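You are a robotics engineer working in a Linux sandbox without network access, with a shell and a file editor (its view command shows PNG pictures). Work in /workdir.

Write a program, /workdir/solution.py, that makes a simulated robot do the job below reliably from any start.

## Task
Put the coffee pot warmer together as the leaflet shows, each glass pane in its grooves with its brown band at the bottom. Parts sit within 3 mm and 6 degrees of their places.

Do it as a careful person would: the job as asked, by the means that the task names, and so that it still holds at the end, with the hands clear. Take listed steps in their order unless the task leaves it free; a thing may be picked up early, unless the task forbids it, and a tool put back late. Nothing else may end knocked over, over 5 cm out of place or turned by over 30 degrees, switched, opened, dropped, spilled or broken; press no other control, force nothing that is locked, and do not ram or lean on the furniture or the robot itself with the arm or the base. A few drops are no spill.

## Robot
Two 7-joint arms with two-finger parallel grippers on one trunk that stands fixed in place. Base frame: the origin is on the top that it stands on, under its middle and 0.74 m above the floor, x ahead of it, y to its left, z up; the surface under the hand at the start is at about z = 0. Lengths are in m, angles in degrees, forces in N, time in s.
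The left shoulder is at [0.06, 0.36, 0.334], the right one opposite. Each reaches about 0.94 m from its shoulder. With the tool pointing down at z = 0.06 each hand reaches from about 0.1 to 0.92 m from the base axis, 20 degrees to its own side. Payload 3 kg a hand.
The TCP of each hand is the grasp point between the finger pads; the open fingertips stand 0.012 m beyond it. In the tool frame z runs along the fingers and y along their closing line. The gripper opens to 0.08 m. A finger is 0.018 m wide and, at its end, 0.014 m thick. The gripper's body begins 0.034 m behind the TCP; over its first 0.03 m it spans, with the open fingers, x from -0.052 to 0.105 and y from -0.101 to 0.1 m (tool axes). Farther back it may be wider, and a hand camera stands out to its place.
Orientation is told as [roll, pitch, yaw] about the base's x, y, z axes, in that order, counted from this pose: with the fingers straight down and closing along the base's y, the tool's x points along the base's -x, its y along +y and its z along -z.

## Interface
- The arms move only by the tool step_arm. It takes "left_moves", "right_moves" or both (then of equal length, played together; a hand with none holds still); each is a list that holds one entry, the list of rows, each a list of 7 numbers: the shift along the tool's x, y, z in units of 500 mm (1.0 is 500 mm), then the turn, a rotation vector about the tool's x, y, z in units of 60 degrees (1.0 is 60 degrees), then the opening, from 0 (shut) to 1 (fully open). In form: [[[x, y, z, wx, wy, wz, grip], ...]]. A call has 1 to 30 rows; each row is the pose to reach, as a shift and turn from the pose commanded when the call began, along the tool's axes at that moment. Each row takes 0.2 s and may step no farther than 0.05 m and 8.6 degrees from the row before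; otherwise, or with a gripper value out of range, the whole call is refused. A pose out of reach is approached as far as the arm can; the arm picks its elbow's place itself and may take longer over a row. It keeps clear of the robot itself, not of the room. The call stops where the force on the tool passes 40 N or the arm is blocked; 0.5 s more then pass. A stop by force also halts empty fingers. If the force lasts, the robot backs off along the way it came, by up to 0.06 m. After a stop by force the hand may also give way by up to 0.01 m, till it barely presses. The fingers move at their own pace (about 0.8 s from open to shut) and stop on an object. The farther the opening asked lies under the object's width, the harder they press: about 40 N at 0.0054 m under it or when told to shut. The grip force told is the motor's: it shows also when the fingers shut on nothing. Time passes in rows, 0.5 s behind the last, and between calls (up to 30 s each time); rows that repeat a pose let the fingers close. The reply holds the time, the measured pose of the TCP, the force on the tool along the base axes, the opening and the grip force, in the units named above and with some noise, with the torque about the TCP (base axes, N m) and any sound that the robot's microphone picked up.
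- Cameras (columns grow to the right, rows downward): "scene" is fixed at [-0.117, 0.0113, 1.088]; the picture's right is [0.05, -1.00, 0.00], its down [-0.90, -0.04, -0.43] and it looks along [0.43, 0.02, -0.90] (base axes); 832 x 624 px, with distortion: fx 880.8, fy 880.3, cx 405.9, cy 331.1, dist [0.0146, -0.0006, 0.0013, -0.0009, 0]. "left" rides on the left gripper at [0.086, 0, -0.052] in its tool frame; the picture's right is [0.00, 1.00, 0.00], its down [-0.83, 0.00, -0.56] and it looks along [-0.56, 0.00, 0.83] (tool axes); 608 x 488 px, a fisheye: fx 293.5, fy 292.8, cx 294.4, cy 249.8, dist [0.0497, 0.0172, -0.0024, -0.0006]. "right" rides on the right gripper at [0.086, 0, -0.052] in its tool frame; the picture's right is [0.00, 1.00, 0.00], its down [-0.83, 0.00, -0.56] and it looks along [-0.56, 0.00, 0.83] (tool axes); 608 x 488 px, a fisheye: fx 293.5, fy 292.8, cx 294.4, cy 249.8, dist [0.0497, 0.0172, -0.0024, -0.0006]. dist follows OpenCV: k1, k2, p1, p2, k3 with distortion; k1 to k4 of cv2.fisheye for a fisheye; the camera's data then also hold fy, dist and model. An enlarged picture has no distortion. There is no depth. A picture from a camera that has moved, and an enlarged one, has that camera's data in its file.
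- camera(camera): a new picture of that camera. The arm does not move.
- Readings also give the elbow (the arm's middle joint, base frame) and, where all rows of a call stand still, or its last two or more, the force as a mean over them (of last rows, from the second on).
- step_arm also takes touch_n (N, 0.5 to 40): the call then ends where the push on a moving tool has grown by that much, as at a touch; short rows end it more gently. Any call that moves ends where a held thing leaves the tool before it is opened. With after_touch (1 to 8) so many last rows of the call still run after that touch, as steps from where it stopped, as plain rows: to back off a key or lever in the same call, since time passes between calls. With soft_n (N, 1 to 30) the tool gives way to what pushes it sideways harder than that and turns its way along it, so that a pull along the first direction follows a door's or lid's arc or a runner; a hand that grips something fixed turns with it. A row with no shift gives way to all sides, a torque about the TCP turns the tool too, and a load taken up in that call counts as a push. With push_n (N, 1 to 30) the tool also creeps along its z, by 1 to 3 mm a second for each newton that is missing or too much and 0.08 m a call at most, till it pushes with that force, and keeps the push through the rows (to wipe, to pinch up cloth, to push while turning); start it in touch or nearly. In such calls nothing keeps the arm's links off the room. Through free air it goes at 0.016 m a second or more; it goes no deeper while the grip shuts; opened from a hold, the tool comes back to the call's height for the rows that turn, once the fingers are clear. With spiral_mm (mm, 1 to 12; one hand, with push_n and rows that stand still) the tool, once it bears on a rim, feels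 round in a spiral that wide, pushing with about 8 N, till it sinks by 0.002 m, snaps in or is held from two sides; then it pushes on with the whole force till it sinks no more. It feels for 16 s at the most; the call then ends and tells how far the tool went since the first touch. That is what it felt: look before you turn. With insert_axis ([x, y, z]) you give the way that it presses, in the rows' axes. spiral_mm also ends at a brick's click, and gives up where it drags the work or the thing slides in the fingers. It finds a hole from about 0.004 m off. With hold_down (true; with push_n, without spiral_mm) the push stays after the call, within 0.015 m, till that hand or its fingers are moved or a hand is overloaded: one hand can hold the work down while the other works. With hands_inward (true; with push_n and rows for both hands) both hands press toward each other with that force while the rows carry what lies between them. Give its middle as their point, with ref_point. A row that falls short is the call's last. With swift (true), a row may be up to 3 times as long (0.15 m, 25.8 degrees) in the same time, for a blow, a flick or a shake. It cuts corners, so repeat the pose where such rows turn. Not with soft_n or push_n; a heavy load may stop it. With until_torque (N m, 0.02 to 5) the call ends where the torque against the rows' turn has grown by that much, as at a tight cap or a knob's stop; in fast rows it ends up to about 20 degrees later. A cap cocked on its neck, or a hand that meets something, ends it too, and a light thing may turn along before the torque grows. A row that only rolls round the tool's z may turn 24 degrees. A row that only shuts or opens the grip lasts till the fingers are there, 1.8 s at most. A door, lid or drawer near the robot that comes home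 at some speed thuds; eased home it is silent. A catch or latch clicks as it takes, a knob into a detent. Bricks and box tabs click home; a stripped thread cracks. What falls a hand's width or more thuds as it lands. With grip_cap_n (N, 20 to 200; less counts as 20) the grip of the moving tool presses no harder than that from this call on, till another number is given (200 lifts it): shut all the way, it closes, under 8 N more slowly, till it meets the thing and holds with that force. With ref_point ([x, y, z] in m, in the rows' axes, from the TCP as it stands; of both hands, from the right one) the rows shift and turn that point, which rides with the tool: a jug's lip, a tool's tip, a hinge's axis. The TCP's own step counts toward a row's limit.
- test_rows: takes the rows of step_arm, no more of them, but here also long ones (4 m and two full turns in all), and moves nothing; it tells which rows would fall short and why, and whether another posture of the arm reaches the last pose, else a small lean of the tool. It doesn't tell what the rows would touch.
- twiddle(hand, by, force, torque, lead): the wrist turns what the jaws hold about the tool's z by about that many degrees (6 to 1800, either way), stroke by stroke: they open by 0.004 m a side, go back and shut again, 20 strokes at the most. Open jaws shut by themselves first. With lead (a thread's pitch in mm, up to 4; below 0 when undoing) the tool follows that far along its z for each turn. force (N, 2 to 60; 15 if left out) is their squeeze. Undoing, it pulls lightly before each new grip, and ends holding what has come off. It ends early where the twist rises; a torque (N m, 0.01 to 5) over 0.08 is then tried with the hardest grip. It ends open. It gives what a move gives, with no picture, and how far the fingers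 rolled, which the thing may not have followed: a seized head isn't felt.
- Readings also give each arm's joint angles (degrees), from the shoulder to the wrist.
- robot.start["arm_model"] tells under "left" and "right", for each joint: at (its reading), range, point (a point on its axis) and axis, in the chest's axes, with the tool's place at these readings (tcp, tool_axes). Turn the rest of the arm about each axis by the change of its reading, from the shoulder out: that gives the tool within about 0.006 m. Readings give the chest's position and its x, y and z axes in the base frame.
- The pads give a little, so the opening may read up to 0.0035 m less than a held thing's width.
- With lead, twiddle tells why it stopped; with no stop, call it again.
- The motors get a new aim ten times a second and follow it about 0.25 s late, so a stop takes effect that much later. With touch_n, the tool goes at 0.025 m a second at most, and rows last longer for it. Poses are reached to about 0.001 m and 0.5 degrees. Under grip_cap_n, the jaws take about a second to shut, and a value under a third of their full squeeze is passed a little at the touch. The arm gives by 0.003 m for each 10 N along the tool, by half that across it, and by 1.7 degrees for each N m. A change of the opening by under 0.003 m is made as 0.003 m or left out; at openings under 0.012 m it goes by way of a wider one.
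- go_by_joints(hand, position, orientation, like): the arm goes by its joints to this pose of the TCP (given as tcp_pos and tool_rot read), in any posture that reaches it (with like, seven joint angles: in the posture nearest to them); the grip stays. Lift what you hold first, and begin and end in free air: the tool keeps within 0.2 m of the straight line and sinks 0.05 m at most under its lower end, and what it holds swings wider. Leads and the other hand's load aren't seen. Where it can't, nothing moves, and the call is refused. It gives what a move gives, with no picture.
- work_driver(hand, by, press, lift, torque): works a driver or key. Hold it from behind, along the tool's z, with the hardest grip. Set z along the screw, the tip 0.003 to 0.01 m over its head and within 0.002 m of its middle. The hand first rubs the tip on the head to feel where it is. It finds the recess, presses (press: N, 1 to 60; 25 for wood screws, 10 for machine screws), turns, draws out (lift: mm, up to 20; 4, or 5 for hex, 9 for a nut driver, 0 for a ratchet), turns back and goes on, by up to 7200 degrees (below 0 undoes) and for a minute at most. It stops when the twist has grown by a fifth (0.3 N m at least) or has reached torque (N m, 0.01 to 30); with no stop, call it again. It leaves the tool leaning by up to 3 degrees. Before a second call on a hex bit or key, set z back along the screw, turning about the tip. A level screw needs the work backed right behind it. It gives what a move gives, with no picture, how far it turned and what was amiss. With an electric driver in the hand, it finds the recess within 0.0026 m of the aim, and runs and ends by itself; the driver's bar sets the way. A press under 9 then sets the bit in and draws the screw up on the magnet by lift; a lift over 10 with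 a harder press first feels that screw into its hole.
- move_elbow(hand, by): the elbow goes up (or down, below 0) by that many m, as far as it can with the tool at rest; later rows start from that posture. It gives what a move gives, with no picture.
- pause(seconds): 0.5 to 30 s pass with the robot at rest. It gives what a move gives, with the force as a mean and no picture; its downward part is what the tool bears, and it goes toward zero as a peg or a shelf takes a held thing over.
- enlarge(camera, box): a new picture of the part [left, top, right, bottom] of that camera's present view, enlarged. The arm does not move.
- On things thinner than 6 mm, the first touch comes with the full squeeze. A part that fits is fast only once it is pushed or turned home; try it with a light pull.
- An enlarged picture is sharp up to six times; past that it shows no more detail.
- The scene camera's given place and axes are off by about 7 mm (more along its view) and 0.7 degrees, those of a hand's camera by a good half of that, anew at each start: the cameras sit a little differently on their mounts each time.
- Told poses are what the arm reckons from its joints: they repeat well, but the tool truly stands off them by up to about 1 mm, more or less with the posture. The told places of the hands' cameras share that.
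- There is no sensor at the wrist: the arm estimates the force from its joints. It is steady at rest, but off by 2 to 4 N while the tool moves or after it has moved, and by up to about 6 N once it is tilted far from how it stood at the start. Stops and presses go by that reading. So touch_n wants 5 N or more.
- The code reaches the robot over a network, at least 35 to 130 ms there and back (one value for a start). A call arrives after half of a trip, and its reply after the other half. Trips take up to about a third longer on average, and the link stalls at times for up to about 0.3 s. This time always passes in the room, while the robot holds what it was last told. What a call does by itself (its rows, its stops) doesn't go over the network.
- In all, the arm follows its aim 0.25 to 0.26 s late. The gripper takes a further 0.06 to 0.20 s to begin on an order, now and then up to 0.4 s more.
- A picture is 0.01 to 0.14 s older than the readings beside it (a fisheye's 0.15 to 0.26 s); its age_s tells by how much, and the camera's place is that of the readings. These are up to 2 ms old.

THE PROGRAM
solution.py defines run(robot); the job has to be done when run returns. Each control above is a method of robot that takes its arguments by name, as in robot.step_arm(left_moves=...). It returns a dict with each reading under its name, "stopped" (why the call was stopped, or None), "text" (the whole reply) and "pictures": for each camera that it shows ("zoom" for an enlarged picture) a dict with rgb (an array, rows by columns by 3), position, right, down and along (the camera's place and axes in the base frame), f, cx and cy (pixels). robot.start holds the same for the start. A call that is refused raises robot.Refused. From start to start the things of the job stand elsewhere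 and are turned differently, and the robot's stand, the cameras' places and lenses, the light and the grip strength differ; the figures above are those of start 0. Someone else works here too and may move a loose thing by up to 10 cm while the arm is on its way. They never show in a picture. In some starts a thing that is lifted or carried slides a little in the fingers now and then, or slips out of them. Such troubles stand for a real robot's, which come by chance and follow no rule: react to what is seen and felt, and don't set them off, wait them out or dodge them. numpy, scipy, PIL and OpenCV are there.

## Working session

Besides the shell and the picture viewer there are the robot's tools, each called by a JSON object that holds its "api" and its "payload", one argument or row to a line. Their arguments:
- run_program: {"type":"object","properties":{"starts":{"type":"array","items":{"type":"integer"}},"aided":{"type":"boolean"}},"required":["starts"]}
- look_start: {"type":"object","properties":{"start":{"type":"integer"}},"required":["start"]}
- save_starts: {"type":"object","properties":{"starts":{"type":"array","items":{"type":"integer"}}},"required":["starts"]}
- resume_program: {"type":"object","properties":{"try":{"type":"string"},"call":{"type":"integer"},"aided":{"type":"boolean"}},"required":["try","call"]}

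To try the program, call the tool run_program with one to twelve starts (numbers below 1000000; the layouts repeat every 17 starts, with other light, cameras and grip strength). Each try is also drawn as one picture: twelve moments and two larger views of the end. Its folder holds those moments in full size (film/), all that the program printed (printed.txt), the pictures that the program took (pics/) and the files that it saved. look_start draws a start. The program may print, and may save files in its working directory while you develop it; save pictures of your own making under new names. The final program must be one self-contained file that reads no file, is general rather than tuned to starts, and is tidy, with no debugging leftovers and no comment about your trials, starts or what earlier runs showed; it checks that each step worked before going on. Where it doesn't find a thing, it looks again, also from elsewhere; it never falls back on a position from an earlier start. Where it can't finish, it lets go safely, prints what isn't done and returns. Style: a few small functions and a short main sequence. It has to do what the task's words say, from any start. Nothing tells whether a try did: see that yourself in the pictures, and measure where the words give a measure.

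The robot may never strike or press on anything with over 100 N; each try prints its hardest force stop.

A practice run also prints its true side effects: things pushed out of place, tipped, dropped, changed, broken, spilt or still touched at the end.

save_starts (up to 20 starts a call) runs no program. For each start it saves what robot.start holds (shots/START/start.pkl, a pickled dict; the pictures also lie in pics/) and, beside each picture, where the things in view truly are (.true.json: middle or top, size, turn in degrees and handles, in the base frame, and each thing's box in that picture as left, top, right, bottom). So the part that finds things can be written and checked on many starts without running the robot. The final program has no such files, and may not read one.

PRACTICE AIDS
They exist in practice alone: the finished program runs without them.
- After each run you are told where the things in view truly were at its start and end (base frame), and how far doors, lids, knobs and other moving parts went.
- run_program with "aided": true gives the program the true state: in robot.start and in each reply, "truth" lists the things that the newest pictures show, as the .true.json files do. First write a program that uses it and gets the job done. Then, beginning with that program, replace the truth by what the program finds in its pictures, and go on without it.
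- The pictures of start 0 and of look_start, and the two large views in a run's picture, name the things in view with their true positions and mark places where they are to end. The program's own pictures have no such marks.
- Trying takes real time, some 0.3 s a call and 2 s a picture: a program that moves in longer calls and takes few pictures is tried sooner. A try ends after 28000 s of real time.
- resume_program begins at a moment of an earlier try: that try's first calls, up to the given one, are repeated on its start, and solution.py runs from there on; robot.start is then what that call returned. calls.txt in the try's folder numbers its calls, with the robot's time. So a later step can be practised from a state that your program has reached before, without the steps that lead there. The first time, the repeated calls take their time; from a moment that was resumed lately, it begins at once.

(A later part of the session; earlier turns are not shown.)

```bash
cd /workdir; cat dev/debug_tail.py; cat dev/brief.sh; cat dev/build.sh; cat dev/show.py; cat dev/ed.py; ls runs; ls runs/015* | head -40
```

```text
# ---- debugging (dev only)
import pickle as _pk, time as _tm, traceback as _tb
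np.set_printoptions(suppress=True, linewidth=200, precision=2)
_L = open('log.txt', 'w', buffering=1); _N = [0]; _S = {'truth': None, 'time': 0, 'calls': 0}
def _log(*a): print(f"[{_S['time']:.0f}s c{_S['calls']}]", *a, file=_L)
class _Rob:
    def __init__(s, r): s._r, s.start, s.Refused = r, r.start, r.Refused
    def __getattr__(s, n):
        def f(**k):
            _S['calls'] += 1
            try: o = getattr(s._r, n)(**k)
            except s._r.Refused as e: _log('REFUSED', n, str(e)[:150]); raise
            _S['time'] = o.get('time', _S['time']); _S['pic'] = o.get('pictures'); _S['last'] = o if 'left_tcp_pos' in o else _S.get('last')
            if o.get('truth'):
                _S['truth'] = o['truth']; held = _S.get('held', '?')
                for t in o['truth']:
                    if 'pane' in t['name'] and 'stand' not in t['name']: continue
                    c = np.array(t['centre']) * 1000; old = _S.setdefault('pos', {}).get(t['name']); _S['pos'][t['name']] = c
                    if old is not None and norm(c - old) > 3 and held not in t['name'] and norm(c - old - (0, 0, 16)) > 3: _log('NOTE moved', t['name'], old, c - old, 'tilt', t['tilt'], 'yaw', t['yaw'])
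            if o.get('stopped'): _log('STOP', n, o['stopped'], '|', [l for l in o['text'].split('\n') if 'sound' in l or 'heard' in l])
            elif any(w in o['text'] for w in ('sound', 'heard', 'thud', 'click')): _log('SOUND', [l for l in o['text'].split('\n') if any(w in l for w in ('sound', 'heard', 'thud', 'click'))])
            if n == 'test_rows' and 'fall short' in o['text']: _log('test:', o['text'][:170].replace('\n', ' '))
            return o
        return f
_look = Arm.look
def _look2(self, points):
    v = _look(self, points); _N[0] += 1; v.n = _N[0]; o = _S['last']
    _pk.dump({'pic': _S['pic']['zoom'], 'truth': _S['truth'], 'last': {k: x for k, x in o.items() if k != 'pictures'}, 'mount': self.mount, 'table': self.table_colour, 'side': self.side, 'tool': self.tool, 'width': self.width}, open(f'v{v.n:03d}.pkl', 'wb'))
    return v
Arm.look = _look2
_KEY = {'base': 'warmer base', 'frame': 'crown', 'leaflet': 'leaflet', 'bar stand': 'bar stand', 'long pane': 'orange', 'short pane': 'green', 'cup': 'candle cup', 'tealight': 'tealight', 'long bar': 'long brass', 'short bar': 'short brass', 'chimney': 'chimney'}
def _err(t, at):
    c = [o for o in _S['truth'] or [] if _KEY[t.name.rstrip(' 12')] in o['name']]
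    if not c: return ''
    mid = placed(at, np.array([[0, 0, t.edges[:, 2].max() / 2]]))[0]
    o = min(c, key=lambda o: norm(np.array(o['centre']) * 1000 - mid))
    return f"err{(mid - np.array(o['centre']) * 1000).round(1)} tilt{o['tilt']}"
_F = []
def _wrap(name):
    f = globals()[name]
    def g(thing, view, *a):
        others = a[0] if a else []
        _S['depth'] = _S.get('depth', 0) + 1
        try: at, s = f(thing, view, *a)
        finally: _S['depth'] -= 1
        if _S['depth'] == 0:
            v = view[-1] if isinstance(view, list) else view
            _log(f'  v{v.n} {name} {thing.name} {s:.2f} d{twist(inv(thing.at) @ at)}' if name != 'search' else f'  search {thing.name} {s:.2f} at{twist(at)[[0, 1, 2, 5]]}', _err(thing, at))
            if name != 'search': _F.append((v.n, thing.name, thing.at.copy(), at, s, [(o.name, o.at.copy()) for o in others], v.arm.mount, a[1:])); _pk.dump(_F, open('fits.pkl', 'wb'))
        return at, s
    globals()[name] = g
for _n in ('settle', 'fit', 'search', 'find_in_fingers'): _wrap(_n)
def _trace(cls, name, show):
    f = getattr(cls, name)
    def g(self, *a, **k):
        r = f(self, *a, **k); m = show(self, r, *a, **k)
        if m: _log(m)
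        return r
    setattr(cls, name, g)
_trace(Arm, 'grip', lambda s, r, o: f"grip {s.side} {o} -> {s.width:.1f} F{_S['last'][s.side + '_grasp_force']} at{s.tool[:3, 3]}")
_trace(Arm, 'move', lambda s, r, *w, **k: (not r or k.get('step', 40) < 5) and f"    move {r} z{s.aim[2, 3]:.1f} off{s.tool[:3, 3] - s.aim[:3, 3]} goal{s.tool[:3, 3] - w[-1][:3, 3] if not r else ''} F{_S['last'][s.side + '_contact_force']} w{s.width:.1f}" + ('' if r else f' q{s.joints}'))
_trace(Bench, 'calibrate', lambda s, r, arm, b: f'mount {arm.side} {twist(arm.mount)}')
_trace(Job, 'bring', lambda s, r, *a, **k: _S.update(held=_KEY[s.step.part.rstrip(' 12')]))
_trace(Arm, 'raise_elbow', lambda s, r: f'elbow {s.joints}')
_trace(Job, 'see_hold', lambda s, r, v: norm(twist(inv(s.held) @ r)[[0, 2, 4]]) > 2.5 and f"NOTE hold {s.part.name} v{v.n} {twist(inv(s.held) @ r)[[0, 2, 4]]} {_err(s.part, s.arm.tool @ r)}")
_trace(Job, 'set_aside', lambda s, r, st: f'NOTE aside {st.part} {r}')
_pr = Job.present
def _pr2(s, spin):
    _S['n', s.step.part] = _S.get(('n', s.step.part), 0) + 1
    if _S['n', s.step.part] > 1: _log('NOTE retry', s.step.part)
    _pr(s, spin)
Job.present = _pr2
_trace(Job, 'take', lambda s, r, st, p, o: f"TOOK {p.name} {r and (r.arm.side, round(r.cost, 1), twist(r.spin)[5].round(), twist(r.grasp @ DOWN))}")
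_trace(Job, 'fit_part', lambda s, r, st: f"FITTED {st.part} {twist(inv(st.goal) @ s.bench.fitted[st.part])}")
_ti = Trouble.__init__
def _ti2(self, *a): _log('TROUBLE', *a); _ti(self, *a)
Trouble.__init__ = _ti2
_run = run
def run(robot):
    t0 = _tm.time()
    try: _run(_Rob(robot))
    except Exception: _log(_tb.format_exc()); raise
    finally: _log(f'real {_tm.time() - t0:.0f}s cpu {_tm.process_time():.0f}s')
#!/bin/sh
# brief.sh RUNNO : notable lines of each log
for d in /workdir/runs/$(printf %03d $1)_*; do echo "== $(basename $d) $(tail -1 $d/log.txt)"; grep -E "TROUBLE|STOP|REFUSED|SOUND|move False|NOTE|Error" $d/log.txt | sed 's/the force on the tool changed.*/touch/' | cut -c1-${2:-150} | head -${3:-14}; done
#!/bin/sh
# usage: build.sh [final]
cd /workdir; if [ "$1" = final ]; then cat src/[0-9]_*.py > solution.py; else cat src/[0-9]_*.py dev/debug_tail.py > solution.py; fi; python -m py_compile solution.py && wc -l solution.py
"""show.py run vN [vN..] : overlays of the logged fits"""
import sys; sys.path.insert(0,'/workdir/dev')
exec(open('/workdir/dev/off.py').read())
def vload(run,n):
    d=pickle.load(open(f'{run}/v{n:03d}.pkl','rb'))
    a=FakeArm();a.tool,a.width,a.mount,a.table_colour=d['tool'],d['width'],d['mount'],d['table']
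    v=View(d['pic'],a);v.raw=d['pic']['rgb'];v.d=d
    return v
def rdir(r): return glob.glob(f'/workdir/runs/{int(r):03d}_*')[0] if str(r).isdigit() else glob.glob(f'/workdir/runs/{int(r.split(":")[0]):03d}_start{r.split(":")[1]}')[0]
SH=make_things()
if __name__=='__main__':
    run=rdir(sys.argv[1]);F=pickle.load(open(run+'/fits.pkl','rb'));files=[]
    for a in sys.argv[2:]:
        raw=a.endswith('r');n=int(a.rstrip('r'));v=vload(run,n);fs={f[1]:f for f in F if f[0]==n and f[1] in SH}
        im=cv2.resize(v.raw[...,::-1],None,fx=2,fy=2,interpolation=cv2.INTER_CUBIC)
        if not raw:
          for f in fs.values():
            v.arm.mount=f[6];t=SH[f[1]].put(f[3]);others=[SH[k].put(at) for k,at in f[5] if k in SH]
            e=visible_edges(t,v,others)
            if len(e):
                uv=v.project(placed(t.at,e[:,:3]))[0];w=v.edge_points(e,t.at,.15)[2]
                for p,ww in zip(uv,w): cv2.circle(im,tuple(((p+.5)*2*16-8).astype(int)),24,(0,255,0) if ww>.4 else (0,0,255),-1,cv2.LINE_AA,4)
            sp=placed(t.at,t.spots)
            for p,c,s in zip(v.project(sp)[0],v.colour_vote(sp,t.colour),v.sees(sp,others,-3)): cv2.circle(im,tuple((p*2).astype(int)),9,(255,255,0) if c>0 else (255,0,255),2 if s else 1)
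        cv2.putText(im,f'v{n}',(10,40),0,1.3,(0,255,255),2)
        files.append(f'/workdir/tmp/s{len(files)}.png');cv2.imwrite(files[-1],im)
    k=len(files);sheet('/workdir/tmp/show.png',files,1 if k==1 else 2 if k<=4 else 3,1200 if k==1 else 800 if k<=4 else 600)
def sub(p,*pairs):
    s=open(p).read()
    for a,b in pairs:
        assert s.count(a)==1,(p,a,s.count(a))
        s=s.replace(a,b)
    open(p,'w').write(s)
def between(p,a,b,new):
    s=open(p).read();i=s.index(a);j=s.index(b,i+1) if b else len(s)
    open(p,'w').write(s[:i]+new+s[j:])
002_start0
003_start0
004_start17
004_start18
004_start19
004_start20
004_start21
004_start22
004_start23
004_start24
004_start25
005_start26
005_start27
005_start28
005_start29
005_start30
005_start31
005_start32
005_start33
006_start0
007_start0
008_start3
009_start0
010_start0
011_start0
011_start6
012_start0
013_start0
013_start1
013_start2
013_start3
013_start4
013_start5
013_start6
013_start7
014_start6
015_start35
015_start36
015_start38
015_start40
015_start41
015_start42
015_start43
015_start44
015_start46
015_start47
015_start48
015_start49
runs/015_start35:
calls.txt
film
film.png
fits.pkl
log.txt
pics
printed.txt
solution.py
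v001.pkl
v002.pkl
v003.pkl
v004.pkl
v005.pkl
v006.pkl
v007.pkl
v008.pkl
v009.pkl
v010.pkl
v011.pkl
v012.pkl
v013.pkl
v014.pkl
v015.pkl
v016.pkl
v017.pkl
v018.pkl
v019.pkl
v020.pkl
v021.pkl
v022.pkl
v023.pkl
v024.pkl
v025.pkl
v026.pkl
v027.pkl
v028.pkl
v029.pkl
v030.pkl
v031.pkl
```

```bash
cd /workdir; for s in 35 36 38 40 41 42 43 44 46 47 48 49; do echo == $s; grep -n "move False" runs/015_start$s/log.txt | cut -c1-230 | head -12; done
```

```text
== 35
69:[267s c145]     move False z34.4 off[0. 0. 0.] goal[ 0.63 -0.39  5.19] F[-2.4, 3.7, 16.3] w37.1 q[ 20.3  28.3  29.9 139.  -41.5  21.1  -2.7]
70:[267s c146]     move False z35.4 off[0. 0. 0.] goal[-0.17  0.91 -5.81] F[-0.7, 0.2, 1.4] w37.1 q[ 19.2  28.2  30.7 139.5 -40.9  20.7  -4.1]
79:[284s c157]     move False z34.7 off[0. 0. 0.] goal[ 0.35 -0.73  5.29] F[-1.3, 3.3, 16.1] w37.1 q[ 19.8  28.4  30.4 139.  -42.   21.2  -2.9]
80:[285s c158]     move False z35.6 off[0. 0. 0.] goal[-0.55  1.17 -5.81] F[1.1, -1.0, 1.5] w37.1 q[ 18.9  28.2  31.  139.5 -41.2  20.8  -3.4]
89:[301s c169]     move False z34.7 off[0. 0. 0.] goal[ 0.45 -1.12  4.89] F[-1.9, 1.9, 12.5] w37.1 q[ 19.5  28.6  30.6 139.  -41.8  20.8  -3.2]
90:[301s c170]     move False z36.4 off[0. 0. 0.] goal[-0.35  1.08 -5.41] F[0.4, -0.4, 0.4] w37.1 q[ 19.4  28.   30.8 139.4 -41.3  21.3  -3. ]
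99:[317s c181]     move False z34.8 off[0. 0. 0.] goal[ 0.4  -0.23  5.17] F[-2.0, 3.8, 14.7] w37.1 q[ 18.4  28.8  31.4 139.1 -43.1  21.1  -2.3]
100:[318s c182]     move False z36.0 off[0. 0. 0.] goal[ 0.3   0.17 -5.63] F[0.5, 0.5, -0.4] w37.1 q[ 17.9  28.7  32.1 139.  -42.   21.9  -2.8]
109:[333s c192]     move False z34.0 off[ 0.6  -0.2   0.74] goal[ 0.6  -0.2   2.05] F[0.0, -0.7, 1.9] w37.1 q[ 18.7  28.7  31.2 139.1 -43.3  20.9  -2.2]
118:[350s c204]     move False z34.7 off[0. 0. 0.] goal[ 0.58 -0.36  5.15] F[-2.2, 2.9, 11.7] w37.1 q[ 18.8  28.8  31.2 138.8 -42.2  21.6  -2.6]
120:[354s c206]     move False z135.1 off[0. 0. 0.] goal[-0.32  0.24 -4.99] F[0.3, 0.1, -0.1] w37.1 q[  2.3  11.6  52.3 143.6 -18.1  30.4 -20. ]
150:[481s c269]     move False z34.5 off[0. 0. 0.] goal[-0.16 -0.36  5.25] F[-3.0, 4.6, 14.0] w37.1 q[ 21.8  27.8  28.6 139.4 -40.1  20.1  -3.9]
== 36
37:[154s c79]     move False z99.7 off[ 0.23 -0.2  -0.2 ] goal[-16.69 280.67 -43.8 ] F[1.1, 0.1, 0.3] w0.0 q[ 27.4  49.1  47.5 100.3 -44.7  51.6   4.5]
154:[460s c270]     move False z255.3 off[0. 0. 0.] goal[  1.01  35.51 -44.7 ] F[0.1, 0.3, 0.3] w51.2 q[ 53.  -10.1  34.7 140.4   7.7  47.7  82. ]
169:[538s c304]     move False z241.9 off[0. 0. 0.] goal[  1.56  43.94 -58.1 ] F[-0.5, -1.7, -0.9] w51.0 q[ 44.7  -7.4  43.3 139.2   7.1  46.4  82.8]
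194:[645s c356]     move False z34.7 off[0. 0. 0.] goal[ 0.61 -0.12  5.11] F[-2.1, -6.0, 16.3] w37.2 q[ 32.1  20.2  14.5 150.  -25.2  11.4 -19.3]
195:[646s c357]     move False z36.5 off[0. 0. 0.] goal[-0.69  0.38 -5.09] F[1.6, -1.3, 0.8] w37.2 q[ 31.1  19.9  15.9 149.9 -24.2  12.7 -20.6]
249:[743s c428]     move False z34.6 off[0. 0. 0.] goal[0.44 0.47 5.06] F[-1.5, -3.2, 15.3] w37.2 q[ 20.   22.1  24.3 148.6 -37.9  14.3 -10.3]
250:[744s c429]     move False z35.4 off[0. 0. 0.] goal[-0.86 -0.53 -6.14] F[-0.4, -0.3, 0.5] w37.2 q[ 19.   22.   25.4 148.9 -36.8  14.6 -11.4]
== 38
73:[264s c146]     move False z34.5 off[0. 0. 0.] goal[ 0.62 -0.25  5.53] F[-2.7, 4.2, 12.2] w36.8 q[ 51.6  31.9   9.5 125.1 -12.3  23.7 -19.1]
74:[265s c147]     move False z35.0 off[0. 0. 0.] goal[-0.78  0.95 -5.97] F[0.4, -1.7, -0.8] w36.8 q[ 51.   31.7  10.  125.3 -11.8  24.  -19.6]
83:[280s c158]     move False z34.2 off[0. 0. 0.] goal[ 0.5  -0.85  4.99] F[-3.0, 3.8, 13.8] w36.8 q[ 51.7  31.9   9.5 124.8 -12.2  24.1 -19.1]
84:[281s c159]     move False z36.3 off[0. 0. 0.] goal[-0.7   0.75 -4.91] F[1.3, -0.6, -0.2] w36.8 q[ 50.7  31.5  10.3 125.4 -11.4  23.9 -20. ]
93:[297s c170]     move False z34.5 off[0. 0. 0.] goal[ 0.94 -0.67  5.56] F[-1.3, 3.9, 13.6] w36.8 q[ 50.3  32.1  10.7 124.8 -13.4  24.2 -18.3]
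94:[298s c171]     move False z35.3 off[0. 0. 0.] goal[-0.96  0.83 -5.64] F[-0.1, -1.4, 0.7] w36.8 q[ 50.2  31.8  10.8 125.2 -13.3  24.1 -18.3]
110:[328s c192]     move False z34.3 off[0. 0. 0.] goal[ 0.22 -0.84  5.33] F[-4.0, 6.0, 15.7] w36.8 q[ 50.2  32.1  10.8 124.8 -13.6  24.2 -18.1]
111:[328s c193]     move False z35.5 off[0. 0. 0.] goal[-0.38  0.36 -5.47] F[-0.2, 0.3, 2.0] w36.8 q[ 50.   31.8  11.  125.1 -13.5  24.2 -18.2]
120:[344s c204]     move False z34.4 off[0. 0. 0.] goal[ 0.2  -0.44  5.21] F[-4.1, 3.2, 12.8] w36.8 q[ 50.5  32.   10.4 125.  -13.2  23.7 -18.5]
121:[344s c205]     move False z35.5 off[0. 0. 0.] goal[-0.6   0.96 -5.69] F[-0.3, -0.3, 1.4] w36.8 q[ 49.9  31.8  11.  125.2 -12.7  24.1 -19. ]
137:[374s c226]     move False z34.4 off[0. 0. 0.] goal[ 0.06 -0.58  5.28] F[-3.0, 3.1, 12.7] w36.8 q[ 50.   32.   11.  124.9 -14.   24.2 -18.2]
138:[375s c227]     move False z35.6 off[0. 0. 0.] goal[ 0.06  0.62 -5.52] F[-1.6, -0.1, -0.2] w36.8 q[ 49.4  31.8  11.5 125.1 -13.3  24.5 -18.5]
== 40
307:[840s c549]     move False z112.8 off[ 0.2   0.45 -0.03] goal[0.2  0.45 4.65] F[1.2, 0.1, 0.6] w4.4 q[ 38.5  14.5  21.2 138.9 -10.4  28.1  68. ]
316:[854s c561]     move False z113.3 off[0. 0. 0.] goal[1.03 1.26 7.81] F[-0.2, -4.8, 20.9] w4.4 q[ 39.2  14.2  20.7 139.3 -11.6  27.2  69.3]
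317:[855s c562]     move False z121.1 off[0. 0. 0.] goal[-1.07 -1.24 -8.39] F[0.9, 0.4, -2.2] w4.4 q[ 38.1  12.9  22.  139.4  -8.9  29.3  67.1]
326:[867s c573]     move False z113.5 off[0. 0. 0.] goal[0.83 0.75 8.51] F[-0.4, -5.3, 20.6] w4.4 q[ 39.1  14.2  20.8 139.2 -11.7  27.5  70. ]
327:[868s c574]     move False z120.3 off[0. 0. 0.] goal[-0.87 -0.95 -8.69] F[0.8, 0.6, -1.5] w4.4 q[ 38.3  13.2  21.7 139.   -9.8  29.7  68. ]
336:[879s c584]     move False z113.2 off[0.65 0.65 0.01] goal[0.65 0.65 4.31] F[1.0, 0.3, -1.3] w4.4 q[ 38.7  14.4  21.2 138.8 -11.1  28.2  68.9]
345:[891s c595]     move False z113.6 off[ 0.69  0.28 -0.04] goal[0.69 0.28 5.04] F[2.9, 0.4, -0.6] w4.4 q[ 38.6  14.2  21.2 139.1 -11.   28.1  68.8]
354:[904s c606]     move False z112.7 off[0.41 0.25 0.08] goal[0.41 0.25 4.37] F[0.8, 0.0, 2.7] w4.4 q[ 38.6  14.4  21.1 139.  -11.   28.1  68.7]
363:[916s c617]     move False z113.5 off[0.71 0.35 0.09] goal[0.71 0.35 4.38] F[0.6, -0.6, 1.5] w4.4 q[ 39.   14.2  20.9 139.1 -11.7  27.9  69.6]
372:[928s c628]     move False z113.4 off[ 0.95  0.31 -0.01] goal[0.95 0.31 4.09] F[1.8, 0.7, -0.7] w4.4 q[ 39.4  14.4  20.6 138.8 -12.3  28.3  70.5]
381:[941s c640]     move False z111.0 off[0. 0. 0.] goal[2.   0.66 5.96] F[9.1, 0.9, 7.6] w4.6 q[ 38.9  14.7  20.7 138.9 -11.7  27.7  69.6]
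382:[942s c641]     move False z123.0 off[0. 0. 0.] goal[-2.1  -1.04 -6.04] F[2.0, 0.3, -1.8] w4.4 q[ 38.1  12.6  22.  139.4  -9.4  29.7  67.6]
== 41
69:[261s c146]     move False z34.7 off[0. 0. 0.] goal[ 0.76 -0.11  5.55] F[-0.4, 2.2, 20.2] w37.4 q[  6.5  21.8  31.1 152.2 -51.5  14.   -4.1]
70:[262s c147]     move False z35.3 off[0. 0. 0.] goal[-0.94 -0.41 -5.85] F[-0.2, -0.1, 1.7] w37.4 q[  7.2  21.4  30.9 152.4 -51.8  14.2  -3.3]
86:[292s c168]     move False z34.7 off[0. 0. 0.] goal[ 0.25 -0.26  5.56] F[1.3, 1.7, 19.6] w37.4 q[  1.9  23.2  34.9 151.6 -56.2  15.6  -0.8]
87:[292s c169]     move False z35.3 off[0. 0. 0.] goal[-0.25  0.14 -5.84] F[1.7, 0.0, 0.4] w37.4 q[  1.2  23.   35.8 151.7 -54.9  16.3  -1.9]
96:[308s c180]     move False z34.7 off[0. 0. 0.] goal[ 0.52 -0.77  5.4 ] F[0.1, 2.1, 17.5] w37.4 q[  5.7  22.   31.8 152.1 -52.5  14.3  -3.1]
97:[308s c181]     move False z35.5 off[0. 0. 0.] goal[-0.88  1.13 -5.8 ] F[1.0, 0.4, 2.5] w37.4 q[  6.1  21.5  31.6 152.5 -53.   14.4  -2.8]
106:[324s c192]     move False z34.6 off[0. 0. 0.] goal[ 0.4  -0.85  5.24] F[0.0, 1.6, 19.7] w37.4 q[  5.7  22.1  31.9 151.9 -53.5  14.5  -2. ]
107:[325s c193]     move False z35.6 off[0. 0. 0.] goal[-0.8   0.45 -5.76] F[2.1, 0.1, 2.0] w37.4 q[  4.9  21.8  32.8 152.2 -52.3  15.1  -3.1]
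116:[340s c204]     move False z34.5 off[0. 0. 0.] goal[ 0.44 -0.06  5.49] F[-2.5, 3.1, 20.0] w37.4 q[  4.3  22.5  33.  151.8 -54.1  14.7  -2.1]
117:[341s c205]     move False z35.7 off[0. 0. 0.] goal[-0.66  0.64 -5.31] F[0.3, -0.8, 1.6] w37.4 q[  4.7  22.   32.8 152.1 -54.3  14.9  -1.6]
126:[356s c216]     move False z34.4 off[0. 0. 0.] goal[-0.15 -1.25  5.32] F[-2.4, 3.1, 22.9] w37.4 q[  9.2  21.2  28.9 152.5 -50.3  13.   -4.7]
127:[357s c217]     move False z35.6 off[0. 0. 0.] goal[ 0.75  0.85 -5.48] F[1.9, -1.6, 1.3] w37.4 q[  8.7  20.9  29.3 152.6 -49.5  13.7  -5.4]
== 42
265:[848s c468]     move False z34.6 off[0. 0. 0.] goal[ 0.14 -0.52  5.55] F[-1.2, 5.5, 12.5] w37.2 q[ 38.4  34.4  21.8 123.4 -27.4  27.   -8.3]
266:[849s c469]     move False z35.7 off[0. 0. 0.] goal[-0.46  1.08 -5.35] F[1.7, 1.5, 0.2] w37.2 q[ 38.6  33.9  21.5 124.1 -27.8  26.3  -7.8]
== 43
169:[527s c306]     move False z34.4 off[0. 0. 0.] goal[-0.05 -0.27  5.5 ] F[-3.3, 5.8, 14.7] w36.9 q[-60.7 -44.9 131.8 124.6  59.1  37.8 -61.5]
170:[528s c307]     move False z35.4 off[0. 0. 0.] goal[ 0.55  0.73 -5.5 ] F[0.3, 1.4, 0.5] w36.9 q[-60.7 -44.8 131.7 124.8  59.1  38.  -61.7]
188:[559s c330]     move False z34.5 off[0. 0. 0.] goal[ 0.29 -0.52  5.15] F[-0.6, 3.7, 14.3] w36.9 q[-60.9 -44.9 132.  124.5  58.7  37.9 -61.3]
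189:[560s c331]     move False z35.9 off[0. 0. 0.] goal[-0.51  0.68 -5.45] F[-0.3, 1.6, 1.1] w36.9 q[-60.9 -44.4 132.  124.9  59.1  37.7 -61.8]
329:[923s c572]     move False z138.8 off[-1.07  0.62 -0.08] goal[-1.07  0.62 51.64] F[-2.0, 0.2, 1.1] w3.7 q[ 17.3  28.9  47.7 120.4 -30.4  50.2  -5.2]
338:[936s c583]     move False z136.5 off[-1.65 -1.15  0.05] goal[-1.65 -1.15 48.38] F[-2.4, 0.2, -1.9] w3.7 q[ 18.2  28.5  46.6 120.8 -29.8  49.3  -5.6]
348:[950s c594]     move False z136.4 off[-0.17 -0.44  0.03] goal[-0.17 -0.44 42.96] F[-1.9, 0.9, -1.1] w3.7 q[ 18.3  27.4  45.9 121.8 -28.5  48.9  -6.2]
358:[964s c605]     move False z135.7 off[-0.49 -0.4  -0.06] goal[-0.49 -0.4  38.87] F[-2.9, 1.1, 0.2] w3.7 q[ 18.7  26.6  45.1 122.6 -27.7  48.1  -6.7]
== 44
95:[335s c190]     move False z34.4 off[0. 0. 0.] goal[-0.05 -0.02  5.3 ] F[-3.6, -2.4, 16.0] w37.0 q[ 20.9  22.   23.6 148.8 -38.1  13.8  -9.8]
96:[336s c191]     move False z35.4 off[0. 0. 0.] goal[-0.05 -0.12 -5.7 ] F[-0.8, 1.0, 0.2] w37.0 q[ 20.6  21.8  23.9 148.9 -37.5  13.9  -9.8]
112:[366s c212]     move False z34.4 off[0. 0. 0.] goal[0.63 0.2  5.36] F[-4.4, -2.2, 15.6] w37.0 q[ 16.   23.1  27.6 148.1 -42.1  15.2  -7.2]
113:[367s c213]     move False z35.1 off[0. 0. 0.] goal[-0.77 -0.9  -5.94] F[-0.9, 1.2, -0.2] w37.0 q[ 15.3  23.   28.3 148.4 -41.4  15.4  -7.9]
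129:[397s c234]     move False z34.3 off[0. 0. 0.] goal[0.41 0.65 5.38] F[-2.4, -2.8, 14.9] w37.0 q[ 13.1  23.8  30.  147.8 -44.6  16.2  -5.3]
130:[398s c235]     move False z35.5 off[0. 0. 0.] goal[-0.49 -0.35 -5.42] F[0.9, 0.5, 0.2] w37.0 q[ 12.3  23.7  30.8 148.  -43.6  16.4  -6.2]
207:[574s c363]     move False z83.4 off[ 0.55 -0.25 -0.03] goal[ 0.55 -0.25  3.37] F[-1.2, 1.4, 0.1] w3.5 q[-58.6 -23.3 127.2 145.   44.2  27.4 -59.8]
== 46
69:[241s c133]     move False z34.7 off[ 0.04 -1.06  0.07] goal[ 0.04 -1.06  1.38] F[-1.0, 0.0, 0.4] w37.2 q[ 10.9  31.3  38.2 138.4 -50.8  24.8   3.2]
105:[307s c180]     move False z34.4 off[-0.45 -0.56  0.51] goal[-0.45 -0.56  1.82] F[-1.8, 0.5, -0.8] w37.2 q[ 11.9  30.8  37.  138.7 -49.9  23.5   2.3]
209:[584s c346]     move False z34.6 off[0. 0. 0.] goal[-0.15 -0.97  4.91] F[-3.8, 4.1, 13.7] w37.2 q[ 16.9  29.1  32.7 139.  -44.7  21.8  -0.8]
211:[588s c348]     move False z135.0 off[0. 0. 0.] goal[ 0.65  1.23 -5.19] F[-1.3, 0.7, -0.1] w37.2 q[ -1.7  12.3  55.6 143.9 -19.1  30.5 -20.1]
242:[713s c411]     move False z34.6 off[0. 0. 0.] goal[ 0.59 -0.7   5.45] F[-2.9, 3.9, 12.2] w37.2 q[ 18.7  28.5  31.1 139.2 -42.9  21.3  -2.2]
243:[714s c412]     move False z35.8 off[0. 0. 0.] goal[-0.31  0.4  -5.35] F[-0.8, -0.1, 0.2] w37.2 q[ 18.7  28.1  31.  139.7 -43.2  20.7  -1.9]
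252:[729s c423]     move False z34.7 off[0. 0. 0.] goal[-0.01 -0.82  4.99] F[-3.1, 5.7, 13.2] w37.2 q[ 18.4  28.6  31.5 139.2 -43.4  21.4  -1.7]
253:[730s c424]     move False z36.3 off[0. 0. 0.] goal[-0.11  1.18 -5.41] F[-1.8, 0.7, 0.8] w37.2 q[ 18.2  28.1  31.4 139.8 -43.6  20.8  -1.6]
262:[746s c435]     move False z34.7 off[0. 0. 0.] goal[ 0.01 -0.87  5.45] F[-4.9, 2.6, 14.0] w37.2 q[ 17.4  28.9  32.2 139.2 -44.6  21.4  -1. ]
263:[747s c436]     move False z35.8 off[0. 0. 0.] goal[-0.09  0.53 -5.45] F[-2.6, 0.6, -1.4] w37.2 q[ 17.2  28.6  32.3 139.5 -44.4  21.3  -1.2]
281:[779s c459]     move False z34.4 off[0. 0. 0.] goal[ 0.21 -0.37  5.27] F[-3.9, 4.1, 14.6] w37.2 q[ 17.2  29.   32.4 139.2 -45.1  21.4  -0.5]
282:[780s c460]     move False z35.1 off[0. 0. 0.] goal[-0.39  0.13 -6.03] F[-2.8, -0.6, -0.5] w37.2 q[ 17.1  28.7  32.4 139.5 -45.   21.3  -0.6]
== 47
59:[199s c114]     move False z34.8 off[0. 0. 0.] goal[ 0.45 -0.46  5.2 ] F[-1.2, 3.3, 12.9] w37.4 q[ 72.2  42.   -5.7 104.3   7.5  33.8 -28.3]
60:[199s c115]     move False z35.4 off[0. 0. 0.] goal[-0.55  0.34 -6.2 ] F[0.5, -1.1, 1.0] w37.4 q[ 72.2  41.9  -5.7 104.2   7.2  34.5 -28.4]
69:[215s c126]     move False z34.7 off[0. 0. 0.] goal[ 0.31 -0.21  5.15] F[0.5, 0.7, 12.1] w37.4 q[ 73.3  42.1  -6.9 104.3   8.2  33.8 -29. ]
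70:[216s c127]     move False z35.7 off[0. 0. 0.] goal[-0.59  0.79 -5.85] F[0.8, -1.2, 1.2] w37.4 q[ 73.1  42.   -6.7 104.2   8.5  34.5 -28.7]
86:[245s c148]     move False z34.7 off[0. 0. 0.] goal[ 0.5  -0.83  5.26] F[-0.1, 1.1, 12.1] w37.1 q[ 73.1  42.2  -6.7 104.1   8.2  34.2 -29. ]
87:[246s c149]     move False z36.0 off[0. 0. 0.] goal[-0.3   1.07 -5.44] F[0.4, -1.5, 1.6] w37.1 q[ 73.   41.8  -6.6 104.5   8.1  34.3 -29. ]
103:[276s c170]     move False z34.5 off[0. 0. 0.] goal[ 0.16 -0.35  5.47] F[-1.5, 2.5, 16.4] w37.1 q[ 72.6  42.2  -6.2 104.    7.4  34.  -28.4]
104:[276s c171]     move False z34.8 off[0. 0. 0.] goal[-0.24  0.55 -6.23] F[-0.1, -2.8, 4.0] w37.1 q[ 72.9  42.1  -6.4 104.    7.1  34.4 -28. ]
169:[470s c284]     move False z34.8 off[0. 0. 0.] goal[-0.03 -0.37  5.21] F[-1.7, 3.0, 12.1] w37.1 q[ 34.1  49.7  34.8 102.  -40.4  41.6   0.6]
171:[474s c286]     move False z120.6 off[0. 0. 0.] goal[ 0.47  0.23 -5.12] F[-0.1, -0.9, 1.6] w37.1 q[ 29.8  40.6  40.7 104.3 -33.7  48.5  -3.2]
201:[596s c349]     move False z34.6 off[0. 0. 0.] goal[ 0.44 -0.44  5.03] F[2.2, 1.8, 13.0] w37.1 q[ 20.7  60.8  52.1  99.8 -60.1  52.5   9.4]
202:[596s c350]     move False z36.4 off[0. 0. 0.] goal[-0.56  0.16 -5.17] F[1.4, -1.7, 2.7] w37.1 q[ 20.2  60.7  52.5 100.1 -59.5  52.3   8.9]
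== 48
== 49
60:[212s c118]     move False z34.8 off[0. 0. 0.] goal[0.43 0.54 5.4 ] F[-2.1, -6.2, 16.6] w37.0 q[ 17.6  33.8  35.8 132.5 -46.8  26.4   1.8]
61:[213s c119]     move False z35.8 off[0. 0. 0.] goal[-0.67 -0.36 -5.6 ] F[0.0, 0.8, 0.5] w37.0 q[ 17.6  33.5  35.8 132.8 -46.7  26.2   2.3]
70:[228s c130]     move False z34.7 off[0. 0. 0.] goal[0.06 0.37 5.08] F[-2.7, -4.9, 14.9] w37.0 q[ 17.5  33.9  35.9 132.5 -46.8  26.4   2.2]
79:[244s c142]     move False z34.6 off[0. 0. 0.] goal[0.36 0.29 5.2 ] F[-2.0, -6.4, 12.4] w37.0 q[ 17.3  33.9  36.1 132.5 -47.1  26.8   2.2]
80:[244s c143]     move False z35.5 off[0. 0. 0.] goal[-0.54 -0.41 -5.9 ] F[-0.4, -1.8, -1.0] w37.0 q[ 17.3  33.6  36.1 132.7 -46.9  26.7   2.6]
89:[260s c154]     move False z34.6 off[0. 0. 0.] goal[0.29 0.42 5.29] F[-1.5, -5.9, 15.3] w37.0 q[ 17.2  34.   36.2 132.4 -47.   26.6   2. ]
90:[261s c155]     move False z35.8 off[0. 0. 0.] goal[-0.71 -0.28 -5.51] F[0.2, -1.4, 0.4] w37.0 q[ 17.   33.8  36.3 132.7 -46.8  26.5   1.9]
106:[290s c176]     move False z34.7 off[0. 0. 0.] goal[0.21 1.04 5.42] F[-1.1, -4.2, 14.5] w37.0 q[ 16.8  34.2  36.5 132.3 -47.5  26.8   2.4]
107:[291s c177]     move False z35.6 off[0. 0. 0.] goal[ 0.11 -0.86 -5.68] F[1.8, 1.4, -0.6] w37.0 q[ 16.7  33.8  36.5 132.7 -47.5  26.7   2.4]
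116:[306s c188]     move False z34.7 off[0. 0. 0.] goal[0.16 0.7  5.56] F[0.3, -3.5, 13.6] w37.0 q[ 16.9  34.3  36.6 132.2 -47.5  27.    2.8]
117:[307s c189]     move False z35.7 off[0. 0. 0.] goal[-1.14 -0.5  -5.44] F[0.7, -1.7, 0.8] w37.0 q[ 16.7  33.9  36.8 132.7 -47.5  26.8   2.4]
140:[352s c220]     move False z34.5 off[0. 0. 0.] goal[-0.14  0.83  5.53] F[-2.9, -3.0, 14.6] w37.0 q[ 16.7  34.3  36.7 132.1 -47.4  27.1   2.2]
```

```bash
cd /workdir; sed -n 120,190p runs/015_start36/log.txt | cut -c1-200; cat runs/015_start36/printed.txt
```

```text
[383s c218]     move True z33.4 off[0.6  0.42 1.41] goal F[-1.6, -1.8, 4.7] w37.2
[384s c219] NOTE retry tealight
[388s c222]   v40 find_in_fingers tealight 0.65 d[ 0.23  0.13 -0.26 -0.02  0.    0.  ] err[ 0.2  0.7 -0.2] tilt1
[388s c222]   v40 settle base 0.74 d[ 0.09  0.26 -0.    0.05  0.07 -0.06] err[-0.1  0.2 -5.2] tilt0
[395s c226]   v41 find_in_fingers tealight 0.72 d[-0.18 -0.01  0.55 -0.11 -0.    0.  ] err[-0.4  1.3 -0.4] tilt1
[395s c226]   v41 settle base 0.66 d[ 0.02  0.03 -0.05 -0.01 -0.05  0.06] err[-0.1  0.1 -5.2] tilt0
[396s c227]     move True z37.6 off[-0.47  0.23  0.5 ] goal F[1.0, -0.6, -0.3] w37.2
[397s c228]     move True z33.6 off[-0.27  0.23  1.2 ] goal F[0.9, -0.2, 2.1] w37.2
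[398s c229] NOTE retry tealight
[402s c232]   v42 find_in_fingers tealight 0.67 d[-0.21 -0.41  0.26  0.02  0.   -0.  ] err[-0.   1.5 -0.1] tilt1
[402s c232]   v42 settle base 0.73 d[-0.05 -0.07  0.11  0.    0.04 -0.06] err[-0.1  0.1 -5.1] tilt0
[409s c236]   v43 find_in_fingers tealight 0.72 d[-0.32 -0.02  0.02 -0.04 -0.   -0.  ] err[ 0.3  0.6 -0. ] tilt1
[409s c236]   v43 settle base 0.68 d[-0.04 -0.25 -0.09 -0.02 -0.07  0.01] err[ 0.2  0.  -5.2] tilt0
[411s c237]     move True z37.4 off[0.04 0.42 0.14] goal F[-0.4, -2.3, 1.3] w37.2
[412s c238]     move True z33.4 off[0.34 0.42 1.64] goal F[-1.4, -2.1, 4.7] w37.2
[413s c239] NOTE retry tealight
[417s c242]   v44 find_in_fingers tealight 0.66 d[ 0.25  0.37 -0.04 -0.03  0.    0.  ] err[-0.4  1.   0.1] tilt1
[417s c242]   v44 settle base 0.72 d[ 0.17  0.43  0.23  0.02  0.06 -0.02] err[-0.2  0.2 -4.9] tilt0
[424s c246]   v45 find_in_fingers tealight 0.72 d[-0.92 -0.11  0.25  0.07 -0.   -0.  ] err[ 0.1  0.2 -0.2] tilt1
[424s c246]   v45 settle base 0.67 d[-0.3  -0.26 -0.36 -0.02 -0.05  0.03] err[ 0.  -0.1 -5.3] tilt0
[425s c247]     move True z37.3 off[0.12 1.11 0.32] goal F[0.2, -2.5, -0.2] w37.2
[426s c248]     move True z33.3 off[0.72 0.61 1.72] goal F[0.3, -1.7, 4.2] w37.2
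[427s c249] NOTE retry tealight
[432s c252]   v46 find_in_fingers tealight 0.66 d[ 0.1  -0.3  -0.02 -0.01  0.    0.  ] err[ 0.1  1.8 -0.2] tilt1
[432s c252]   v46 settle base 0.73 d[ 0.26  0.09  0.25  0.02  0.06 -0.03] err[-0.1  0.2 -5.1] tilt0
[438s c256]   v47 find_in_fingers tealight 0.73 d[-0.82 -0.    0.47 -0.01 -0.   -0.  ] err[0.7 0.9 0.6] tilt1
[438s c256]   v47 settle base 0.65 d[-0.15 -0.25  0.03 -0.01 -0.05  0.04] err[ 0.2  0.  -5. ] tilt0
[440s c257]     move True z37.6 off[-0.16 -0.09  0.22] goal F[-0.4, -0.9, -0.4] w37.2
[441s c258]     move True z33.6 off[-0.26  0.21  1.52] goal F[1.6, -0.1, 2.9] w37.2
[442s c259] TROUBLE the tealight does not go into its place
[448s c262]   v48 find_in_fingers tealight 0.58 d[-1.1   0.55  0.69  0.21 -0.   -0.  ] err[ 0.5  0.4 -0. ] tilt1
[452s c264]     move True z12.3 off[ 0.09 -0.56  1.44] goal F[1.4, -2.8, 3.5] w37.2
[455s c266] grip right 51 -> 51.2 F0.1 at[ 79.4 148.4  13.7]
[458s c269] elbow [ 61.4  25.3  23.4 134.1 -24.7  24.  105.4]
[460s c270]     move False z255.3 off[0. 0. 0.] goal[  1.01  35.51 -44.7 ] F[0.1, 0.3, 0.3] w51.2 q[ 53.  -10.1  34.7 140.4   7.7  47.7  82. ]
[499s c299]   search base 0.69 at[315.33 -29.89  -0.41  90.1 ] 
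[499s c299]   search frame 0.76 at[ 438.59 -226.79    0.09  101.28] err[0.6 1.2 0.1] tilt0
[499s c299]   search leaflet 0.78 at[635.42 -51.39   0.   -89.92] 
[499s c299]   search bar stand 0.74 at[ 275.69 -219.67    0.15    0.11] err[0.7 0.3 0.1] tilt0
[499s c299]   search long pane 1 0.72 at[455.63 183.71   5.62 101.92] err[-0.4  0.7 -0.4] tilt0
[499s c299]   search long pane 2 0.66 at[416.52 175.48   5.76 -78.14] err[ 0.5  0.5 -0.2] tilt0
[499s c299]   search short pane 1 0.62 at[376.87 166.07   6.   102.35] err[-0.2 -0.9  0. ] tilt0
[499s c299]   search short pane 2 0.59 at[336.25 157.39   5.97  99.98] err[-1.6 -1.6 -0. ] tilt0
[499s c299]   search tealight 0.67 at[ 77.12 147.05  -0.    -0.  ] err[-1.9 -1.  -0. ] tilt0
[499s c299]   search long bar 0.80 at[ 165.87 -240.45   -0.16  -54.91] err[-1.1 -0.4 -0.2] tilt0
[499s c299]   search short bar 0.79 at[ 190.72 -134.29   -0.23  -12.14] err[ 0.7 -0.3 -0.2] tilt0
[499s c299]   search chimney 0.74 at[157.25 174.28   0.02  -0.  ] err[-0.7  0.3  0. ] tilt0
[536s c303]   v53 settle tealight 0.05 d[ 0.18 -0.02 -0.14  0.   -0.    0.  ] err[-46.7  85.   -0.1] tilt0
[536s c303] TROUBLE the tealight is no longer where it was
[538s c304]     move False z241.9 off[0. 0. 0.] goal[  1.56  43.94 -58.1 ] F[-0.5, -1.7, -0.9] w51.0 q[ 44.7  -7.4  43.3 139.2   7.1  46.4  82.8]
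[577s c333]   search base 0.69 at[315.42 -30.03  -0.3  -89.87] 
[577s c333]   search frame 0.75 at[ 438.32 -227.06    0.12  101.27] err[0.3 0.9 0.1] tilt0
[577s c333]   search leaflet 0.75 at[635.14 -51.6    0.   -89.88] 
[577s c333]   search bar stand 0.71 at[ 275.51 -219.93    0.18    0.1 ] err[0.5 0.1 0.2] tilt0
[577s c333]   search long pane 1 0.73 at[455.71 183.63   5.68 101.93] err[-0.3  0.6 -0.3] tilt0
[577s c333]   search long pane 2 0.68 at[416.66 175.42   5.76 101.93] err[ 0.6  0.4 -0.2] tilt0
[577s c333]   search short pane 1 0.62 at[376.53 166.18   6.01 -77.65] err[-0.5 -0.8  0. ] tilt0
[577s c333]   search short pane 2 0.59 at[335.93 157.3    5.97 100.  ] err[-2.  -1.7 -0. ] tilt0
[577s c333]   search tealight 0.67 at[123.42  62.09  -0.01   0.  ] err[-0.6  0.1 -0. ] tilt0
[577s c333]   search long bar 0.80 at[ 166.07 -240.44   -0.18  -54.91] err[-0.9 -0.4 -0.2] tilt0
[577s c333]   search short bar 0.81 at[ 190.69 -134.51   -0.22  -12.15] err[ 0.7 -0.5 -0.2] tilt0
[577s c333]   search chimney 0.74 at[157.28 174.2    0.03  -0.  ] err[-0.7  0.2  0. ] tilt0
[617s c338]   v58 settle tealight 0.75 d[ 0.99  1.07  2.1  -0.08  0.06 -0.  ] err[0.4 1.2 2.1] tilt0
[623s c341]   v59 settle tealight 0.71 d[-0.   -0.81 -1.43  0.09 -0.01 -0.  ] err[0.4 0.3 0.7] tilt0
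[627s c344] grip right 0 -> 37.2 F27.3 at[124.5  61.8  14.8]
[628s c345] TOOK tealight ('right', np.float64(6.4), np.float64(-120.0), array([ 0. ,  0. , 14.2,  0. , -0. ,  0. ]))
[628s c345] NOTE retry tealight
[634s c348]   v60 find_in_fingers tealight 0.67 d[ 1.09 -0.12 -0.32 -0.16  0.   -0.  ] err[ 0.5  1.3 -0.6] tilt0
[634s c348]   v60 settle base 0.73 d[ 0.28  0.57  0.23  0.04  0.02 -0.03] err[-0.1  0.3 -5.1] tilt0
[641s c352]   v61 find_in_fingers tealight 0.73 d[-1.18 -0.07  0.67  0.23 -0.    0.  ] err[-0.2  0.5  0.9] tilt0
[641s c352]   v61 settle base 0.64 d[-0.06 -0.35 -0.26 -0.03 -0.07  0.02] err[ 0.3  0.1 -5.3] tilt0
the cup slipped out of the fingers
the tealight does not go into its place
the tealight is no longer where it was
the tealight does not go into its place
Not done: tealight, chimney, long pane 1, long pane 2, short pane 1, short pane 2, frame, long bar, short bar
```

```bash
cd /workdir; grep -n -B8 -A3 "moved.*leaflet" runs/015_start43/log.txt runs/015_start48/log.txt | cut -c1-220 | head -70; head -5 runs/015_start43/calls.txt | cut -c1-300
```

```text
runs/015_start43/log.txt-35-[133s c73] grip left 0 -> 4.7 F37.8 at[ 263.6 -270.5   14.2]
runs/015_start43/log.txt-36-[134s c74] TOOK short bar ('left', np.float64(15.8), np.float64(-13.0), array([-42.,   0.,  15.,   0.,  -0.,   0.]))
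runs/015_start43/log.txt-37-[141s c77]   v15 find_in_fingers short bar 0.72 d[ 1.37  0.73 -0.02 -0.15 -0.   -0.18] err[-3.3 -1.1 -1.4] tilt0
runs/015_start43/log.txt-38-[148s c79]     move True z14.5 off[-0.37 -0.    0.68] goal F[0.1, 2.3, -0.9] w4.7
runs/015_start43/log.txt-39-[150s c81] grip left 28 -> 28.5 F0.1 at[493.  315.8  15.1]
runs/015_start43/log.txt-40-[152s c83] elbow [  28.2   16.2  -18.9  148.3   18.3   17.2 -187.3]
runs/015_start43/log.txt-41-[152s c85]   v16 settle short bar 0.48 d[-2.74  0.51 -0.81 -0.1   0.01  0.42] err[-0.3 -0.5 -0.8] tilt0
runs/015_start43/log.txt-42-[152s c85] NOTE aside short bar True
runs/015_start43/log.txt:43:[171s c91] NOTE moved leaflet [541. -35. 133.] [2. 4. 0.] tilt 0 yaw -92.0
runs/015_start43/log.txt-44-[172s c93]   v17 settle cup 0.80 d[-0.19  0.31  0.56  0.02 -0.05 -0.  ] err[0.5 0.8 0.6] tilt0
runs/015_start43/log.txt-45-[178s c96]   v18 settle cup 0.82 d[-0.02 -0.35  0.07  0.03 -0.02  0.  ] err[0.5 0.4 0.7] tilt0
runs/015_start43/log.txt-46-[182s c99] grip right 0 -> 44.6 F38.2 at[160.   77.4  19.8]
--
runs/015_start43/log.txt-201-[583s c346]     move True z44.8 off[-0.19 -0.21 -0.08] goal F[-0.8, 1.6, -0.1] w36.6
runs/015_start43/log.txt-202-[584s c347]     move True z40.8 off[-0.39 -0.61 -0.08] goal F[-1.3, 0.9, 0.6] w36.6
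runs/015_start43/log.txt-203-[585s c348]     move True z39.3 off[-0.29 -0.31  0.22] goal F[-0.8, 0.8, 1.4] w36.6
runs/015_start43/log.txt-204-[586s c349]     move True z36.3 off[-0.29 -0.61  0.12] goal F[-0.1, 0.9, 1.1] w36.6
runs/015_start43/log.txt-205-[588s c351] grip left 51 -> 50.8 F0.1 at[ 265.5 -129.1   36.4]
runs/015_start43/log.txt-206-[591s c354] elbow [-81.5 -25.3 150.7 130.   24.9  30.  -39.8]
runs/015_start43/log.txt-207-[592s c356]   v63 fit tealight 0.66 d[ 0.47  0.6   0.31  0.37  0.12 -0.  ] err[ 0.1  0.8 -0.9] tilt0
runs/015_start43/log.txt-208-[592s c356] FITTED tealight [0.43 0.22 0.   0.   0.   0.  ]
runs/015_start43/log.txt:209:[613s c362] NOTE moved leaflet [543. -31. 133.] [5. 6. 0.] tilt 0 yaw -91.0
runs/015_start43/log.txt-210-[614s c364]   v64 settle chimney 0.66 d[-0.73 -0.5   1.81 -0.01 -0.19 -0.  ] err[-0.1  0.   1.8] tilt0
runs/015_start43/log.txt-211-[618s c367]   v65 settle chimney 0.73 d[ 0.01  0.2  -0.83 -0.03 -0.07 -0.  ] err[-0.1  0.2  1. ] tilt0
runs/015_start43/log.txt-212-[623s c370] grip right 0 -> 52.4 F38.0 at[321.7 221.8  42. ]
--
runs/015_start48/log.txt-39-[172s c86] grip right 51 -> 50.8 F0.0 at[465.7 268.8  23.3]
runs/015_start48/log.txt-40-[175s c89] elbow [35.3 61.  17.1 72.2 48.3 59.9 59. ]
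runs/015_start48/log.txt-41-[176s c91]   v16 settle tealight 0.67 d[-0.06  0.47 -0.01 -0.    0.    0.  ] err[ 2.3 -0.6 -0. ] tilt0
runs/015_start48/log.txt-42-[176s c91] NOTE aside tealight True
runs/015_start48/log.txt-43-[182s c95]   v17 settle cup 0.73 d[ 0.88  0.24  1.01  0.03  0.02 -0.  ] err[ 0.4 -0.8  1. ] tilt0
runs/015_start48/log.txt-44-[187s c98]   v18 settle cup 0.84 d[-0.04  0.3   0.17 -0.06 -0.01  0.  ] err[ 0.3 -0.5  1.1] tilt0
runs/015_start48/log.txt-45-[191s c101] grip right 0 -> 44.1 F41.0 at[189.8 149.   19.7]
runs/015_start48/log.txt-46-[192s c102] TOOK cup ('right', np.float64(12.1), np.float64(-30.0), array([ 0.62,  0.  , 18.91,  0.  , 12.  ,  0.  ]))
runs/015_start48/log.txt:47:[197s c103] NOTE moved leaflet [ 538. -206.  133.] [8. 3. 0.] tilt 0 yaw -87.0
runs/015_start48/log.txt-48-[198s c105]   v19 find_in_fingers cup 0.68 d[-0.78 -0.23  0.17  0.02 -0.   -0.  ] err[ 0.6 -0.7  0.4] tilt0
runs/015_start48/log.txt-49-[198s c105]   v19 settle base 0.75 d[-0.98 -1.01  0.4  -0.08  0.1   0.1 ] err[ 0.2 -0.6 -4.6] tilt0
runs/015_start48/log.txt-50-[206s c109]   v20 find_in_fingers cup 0.64 d[ 0.52 -0.06 -1.08 -0.06 -1.   -0.  ] err[ 0.2 -0.2 -0.6] tilt0
1 0.8 s step_arm
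2 1.7 s step_arm
3 2.9 s step_arm
4 6.9 s go_by_joints
5 7.6 s step_arm
```

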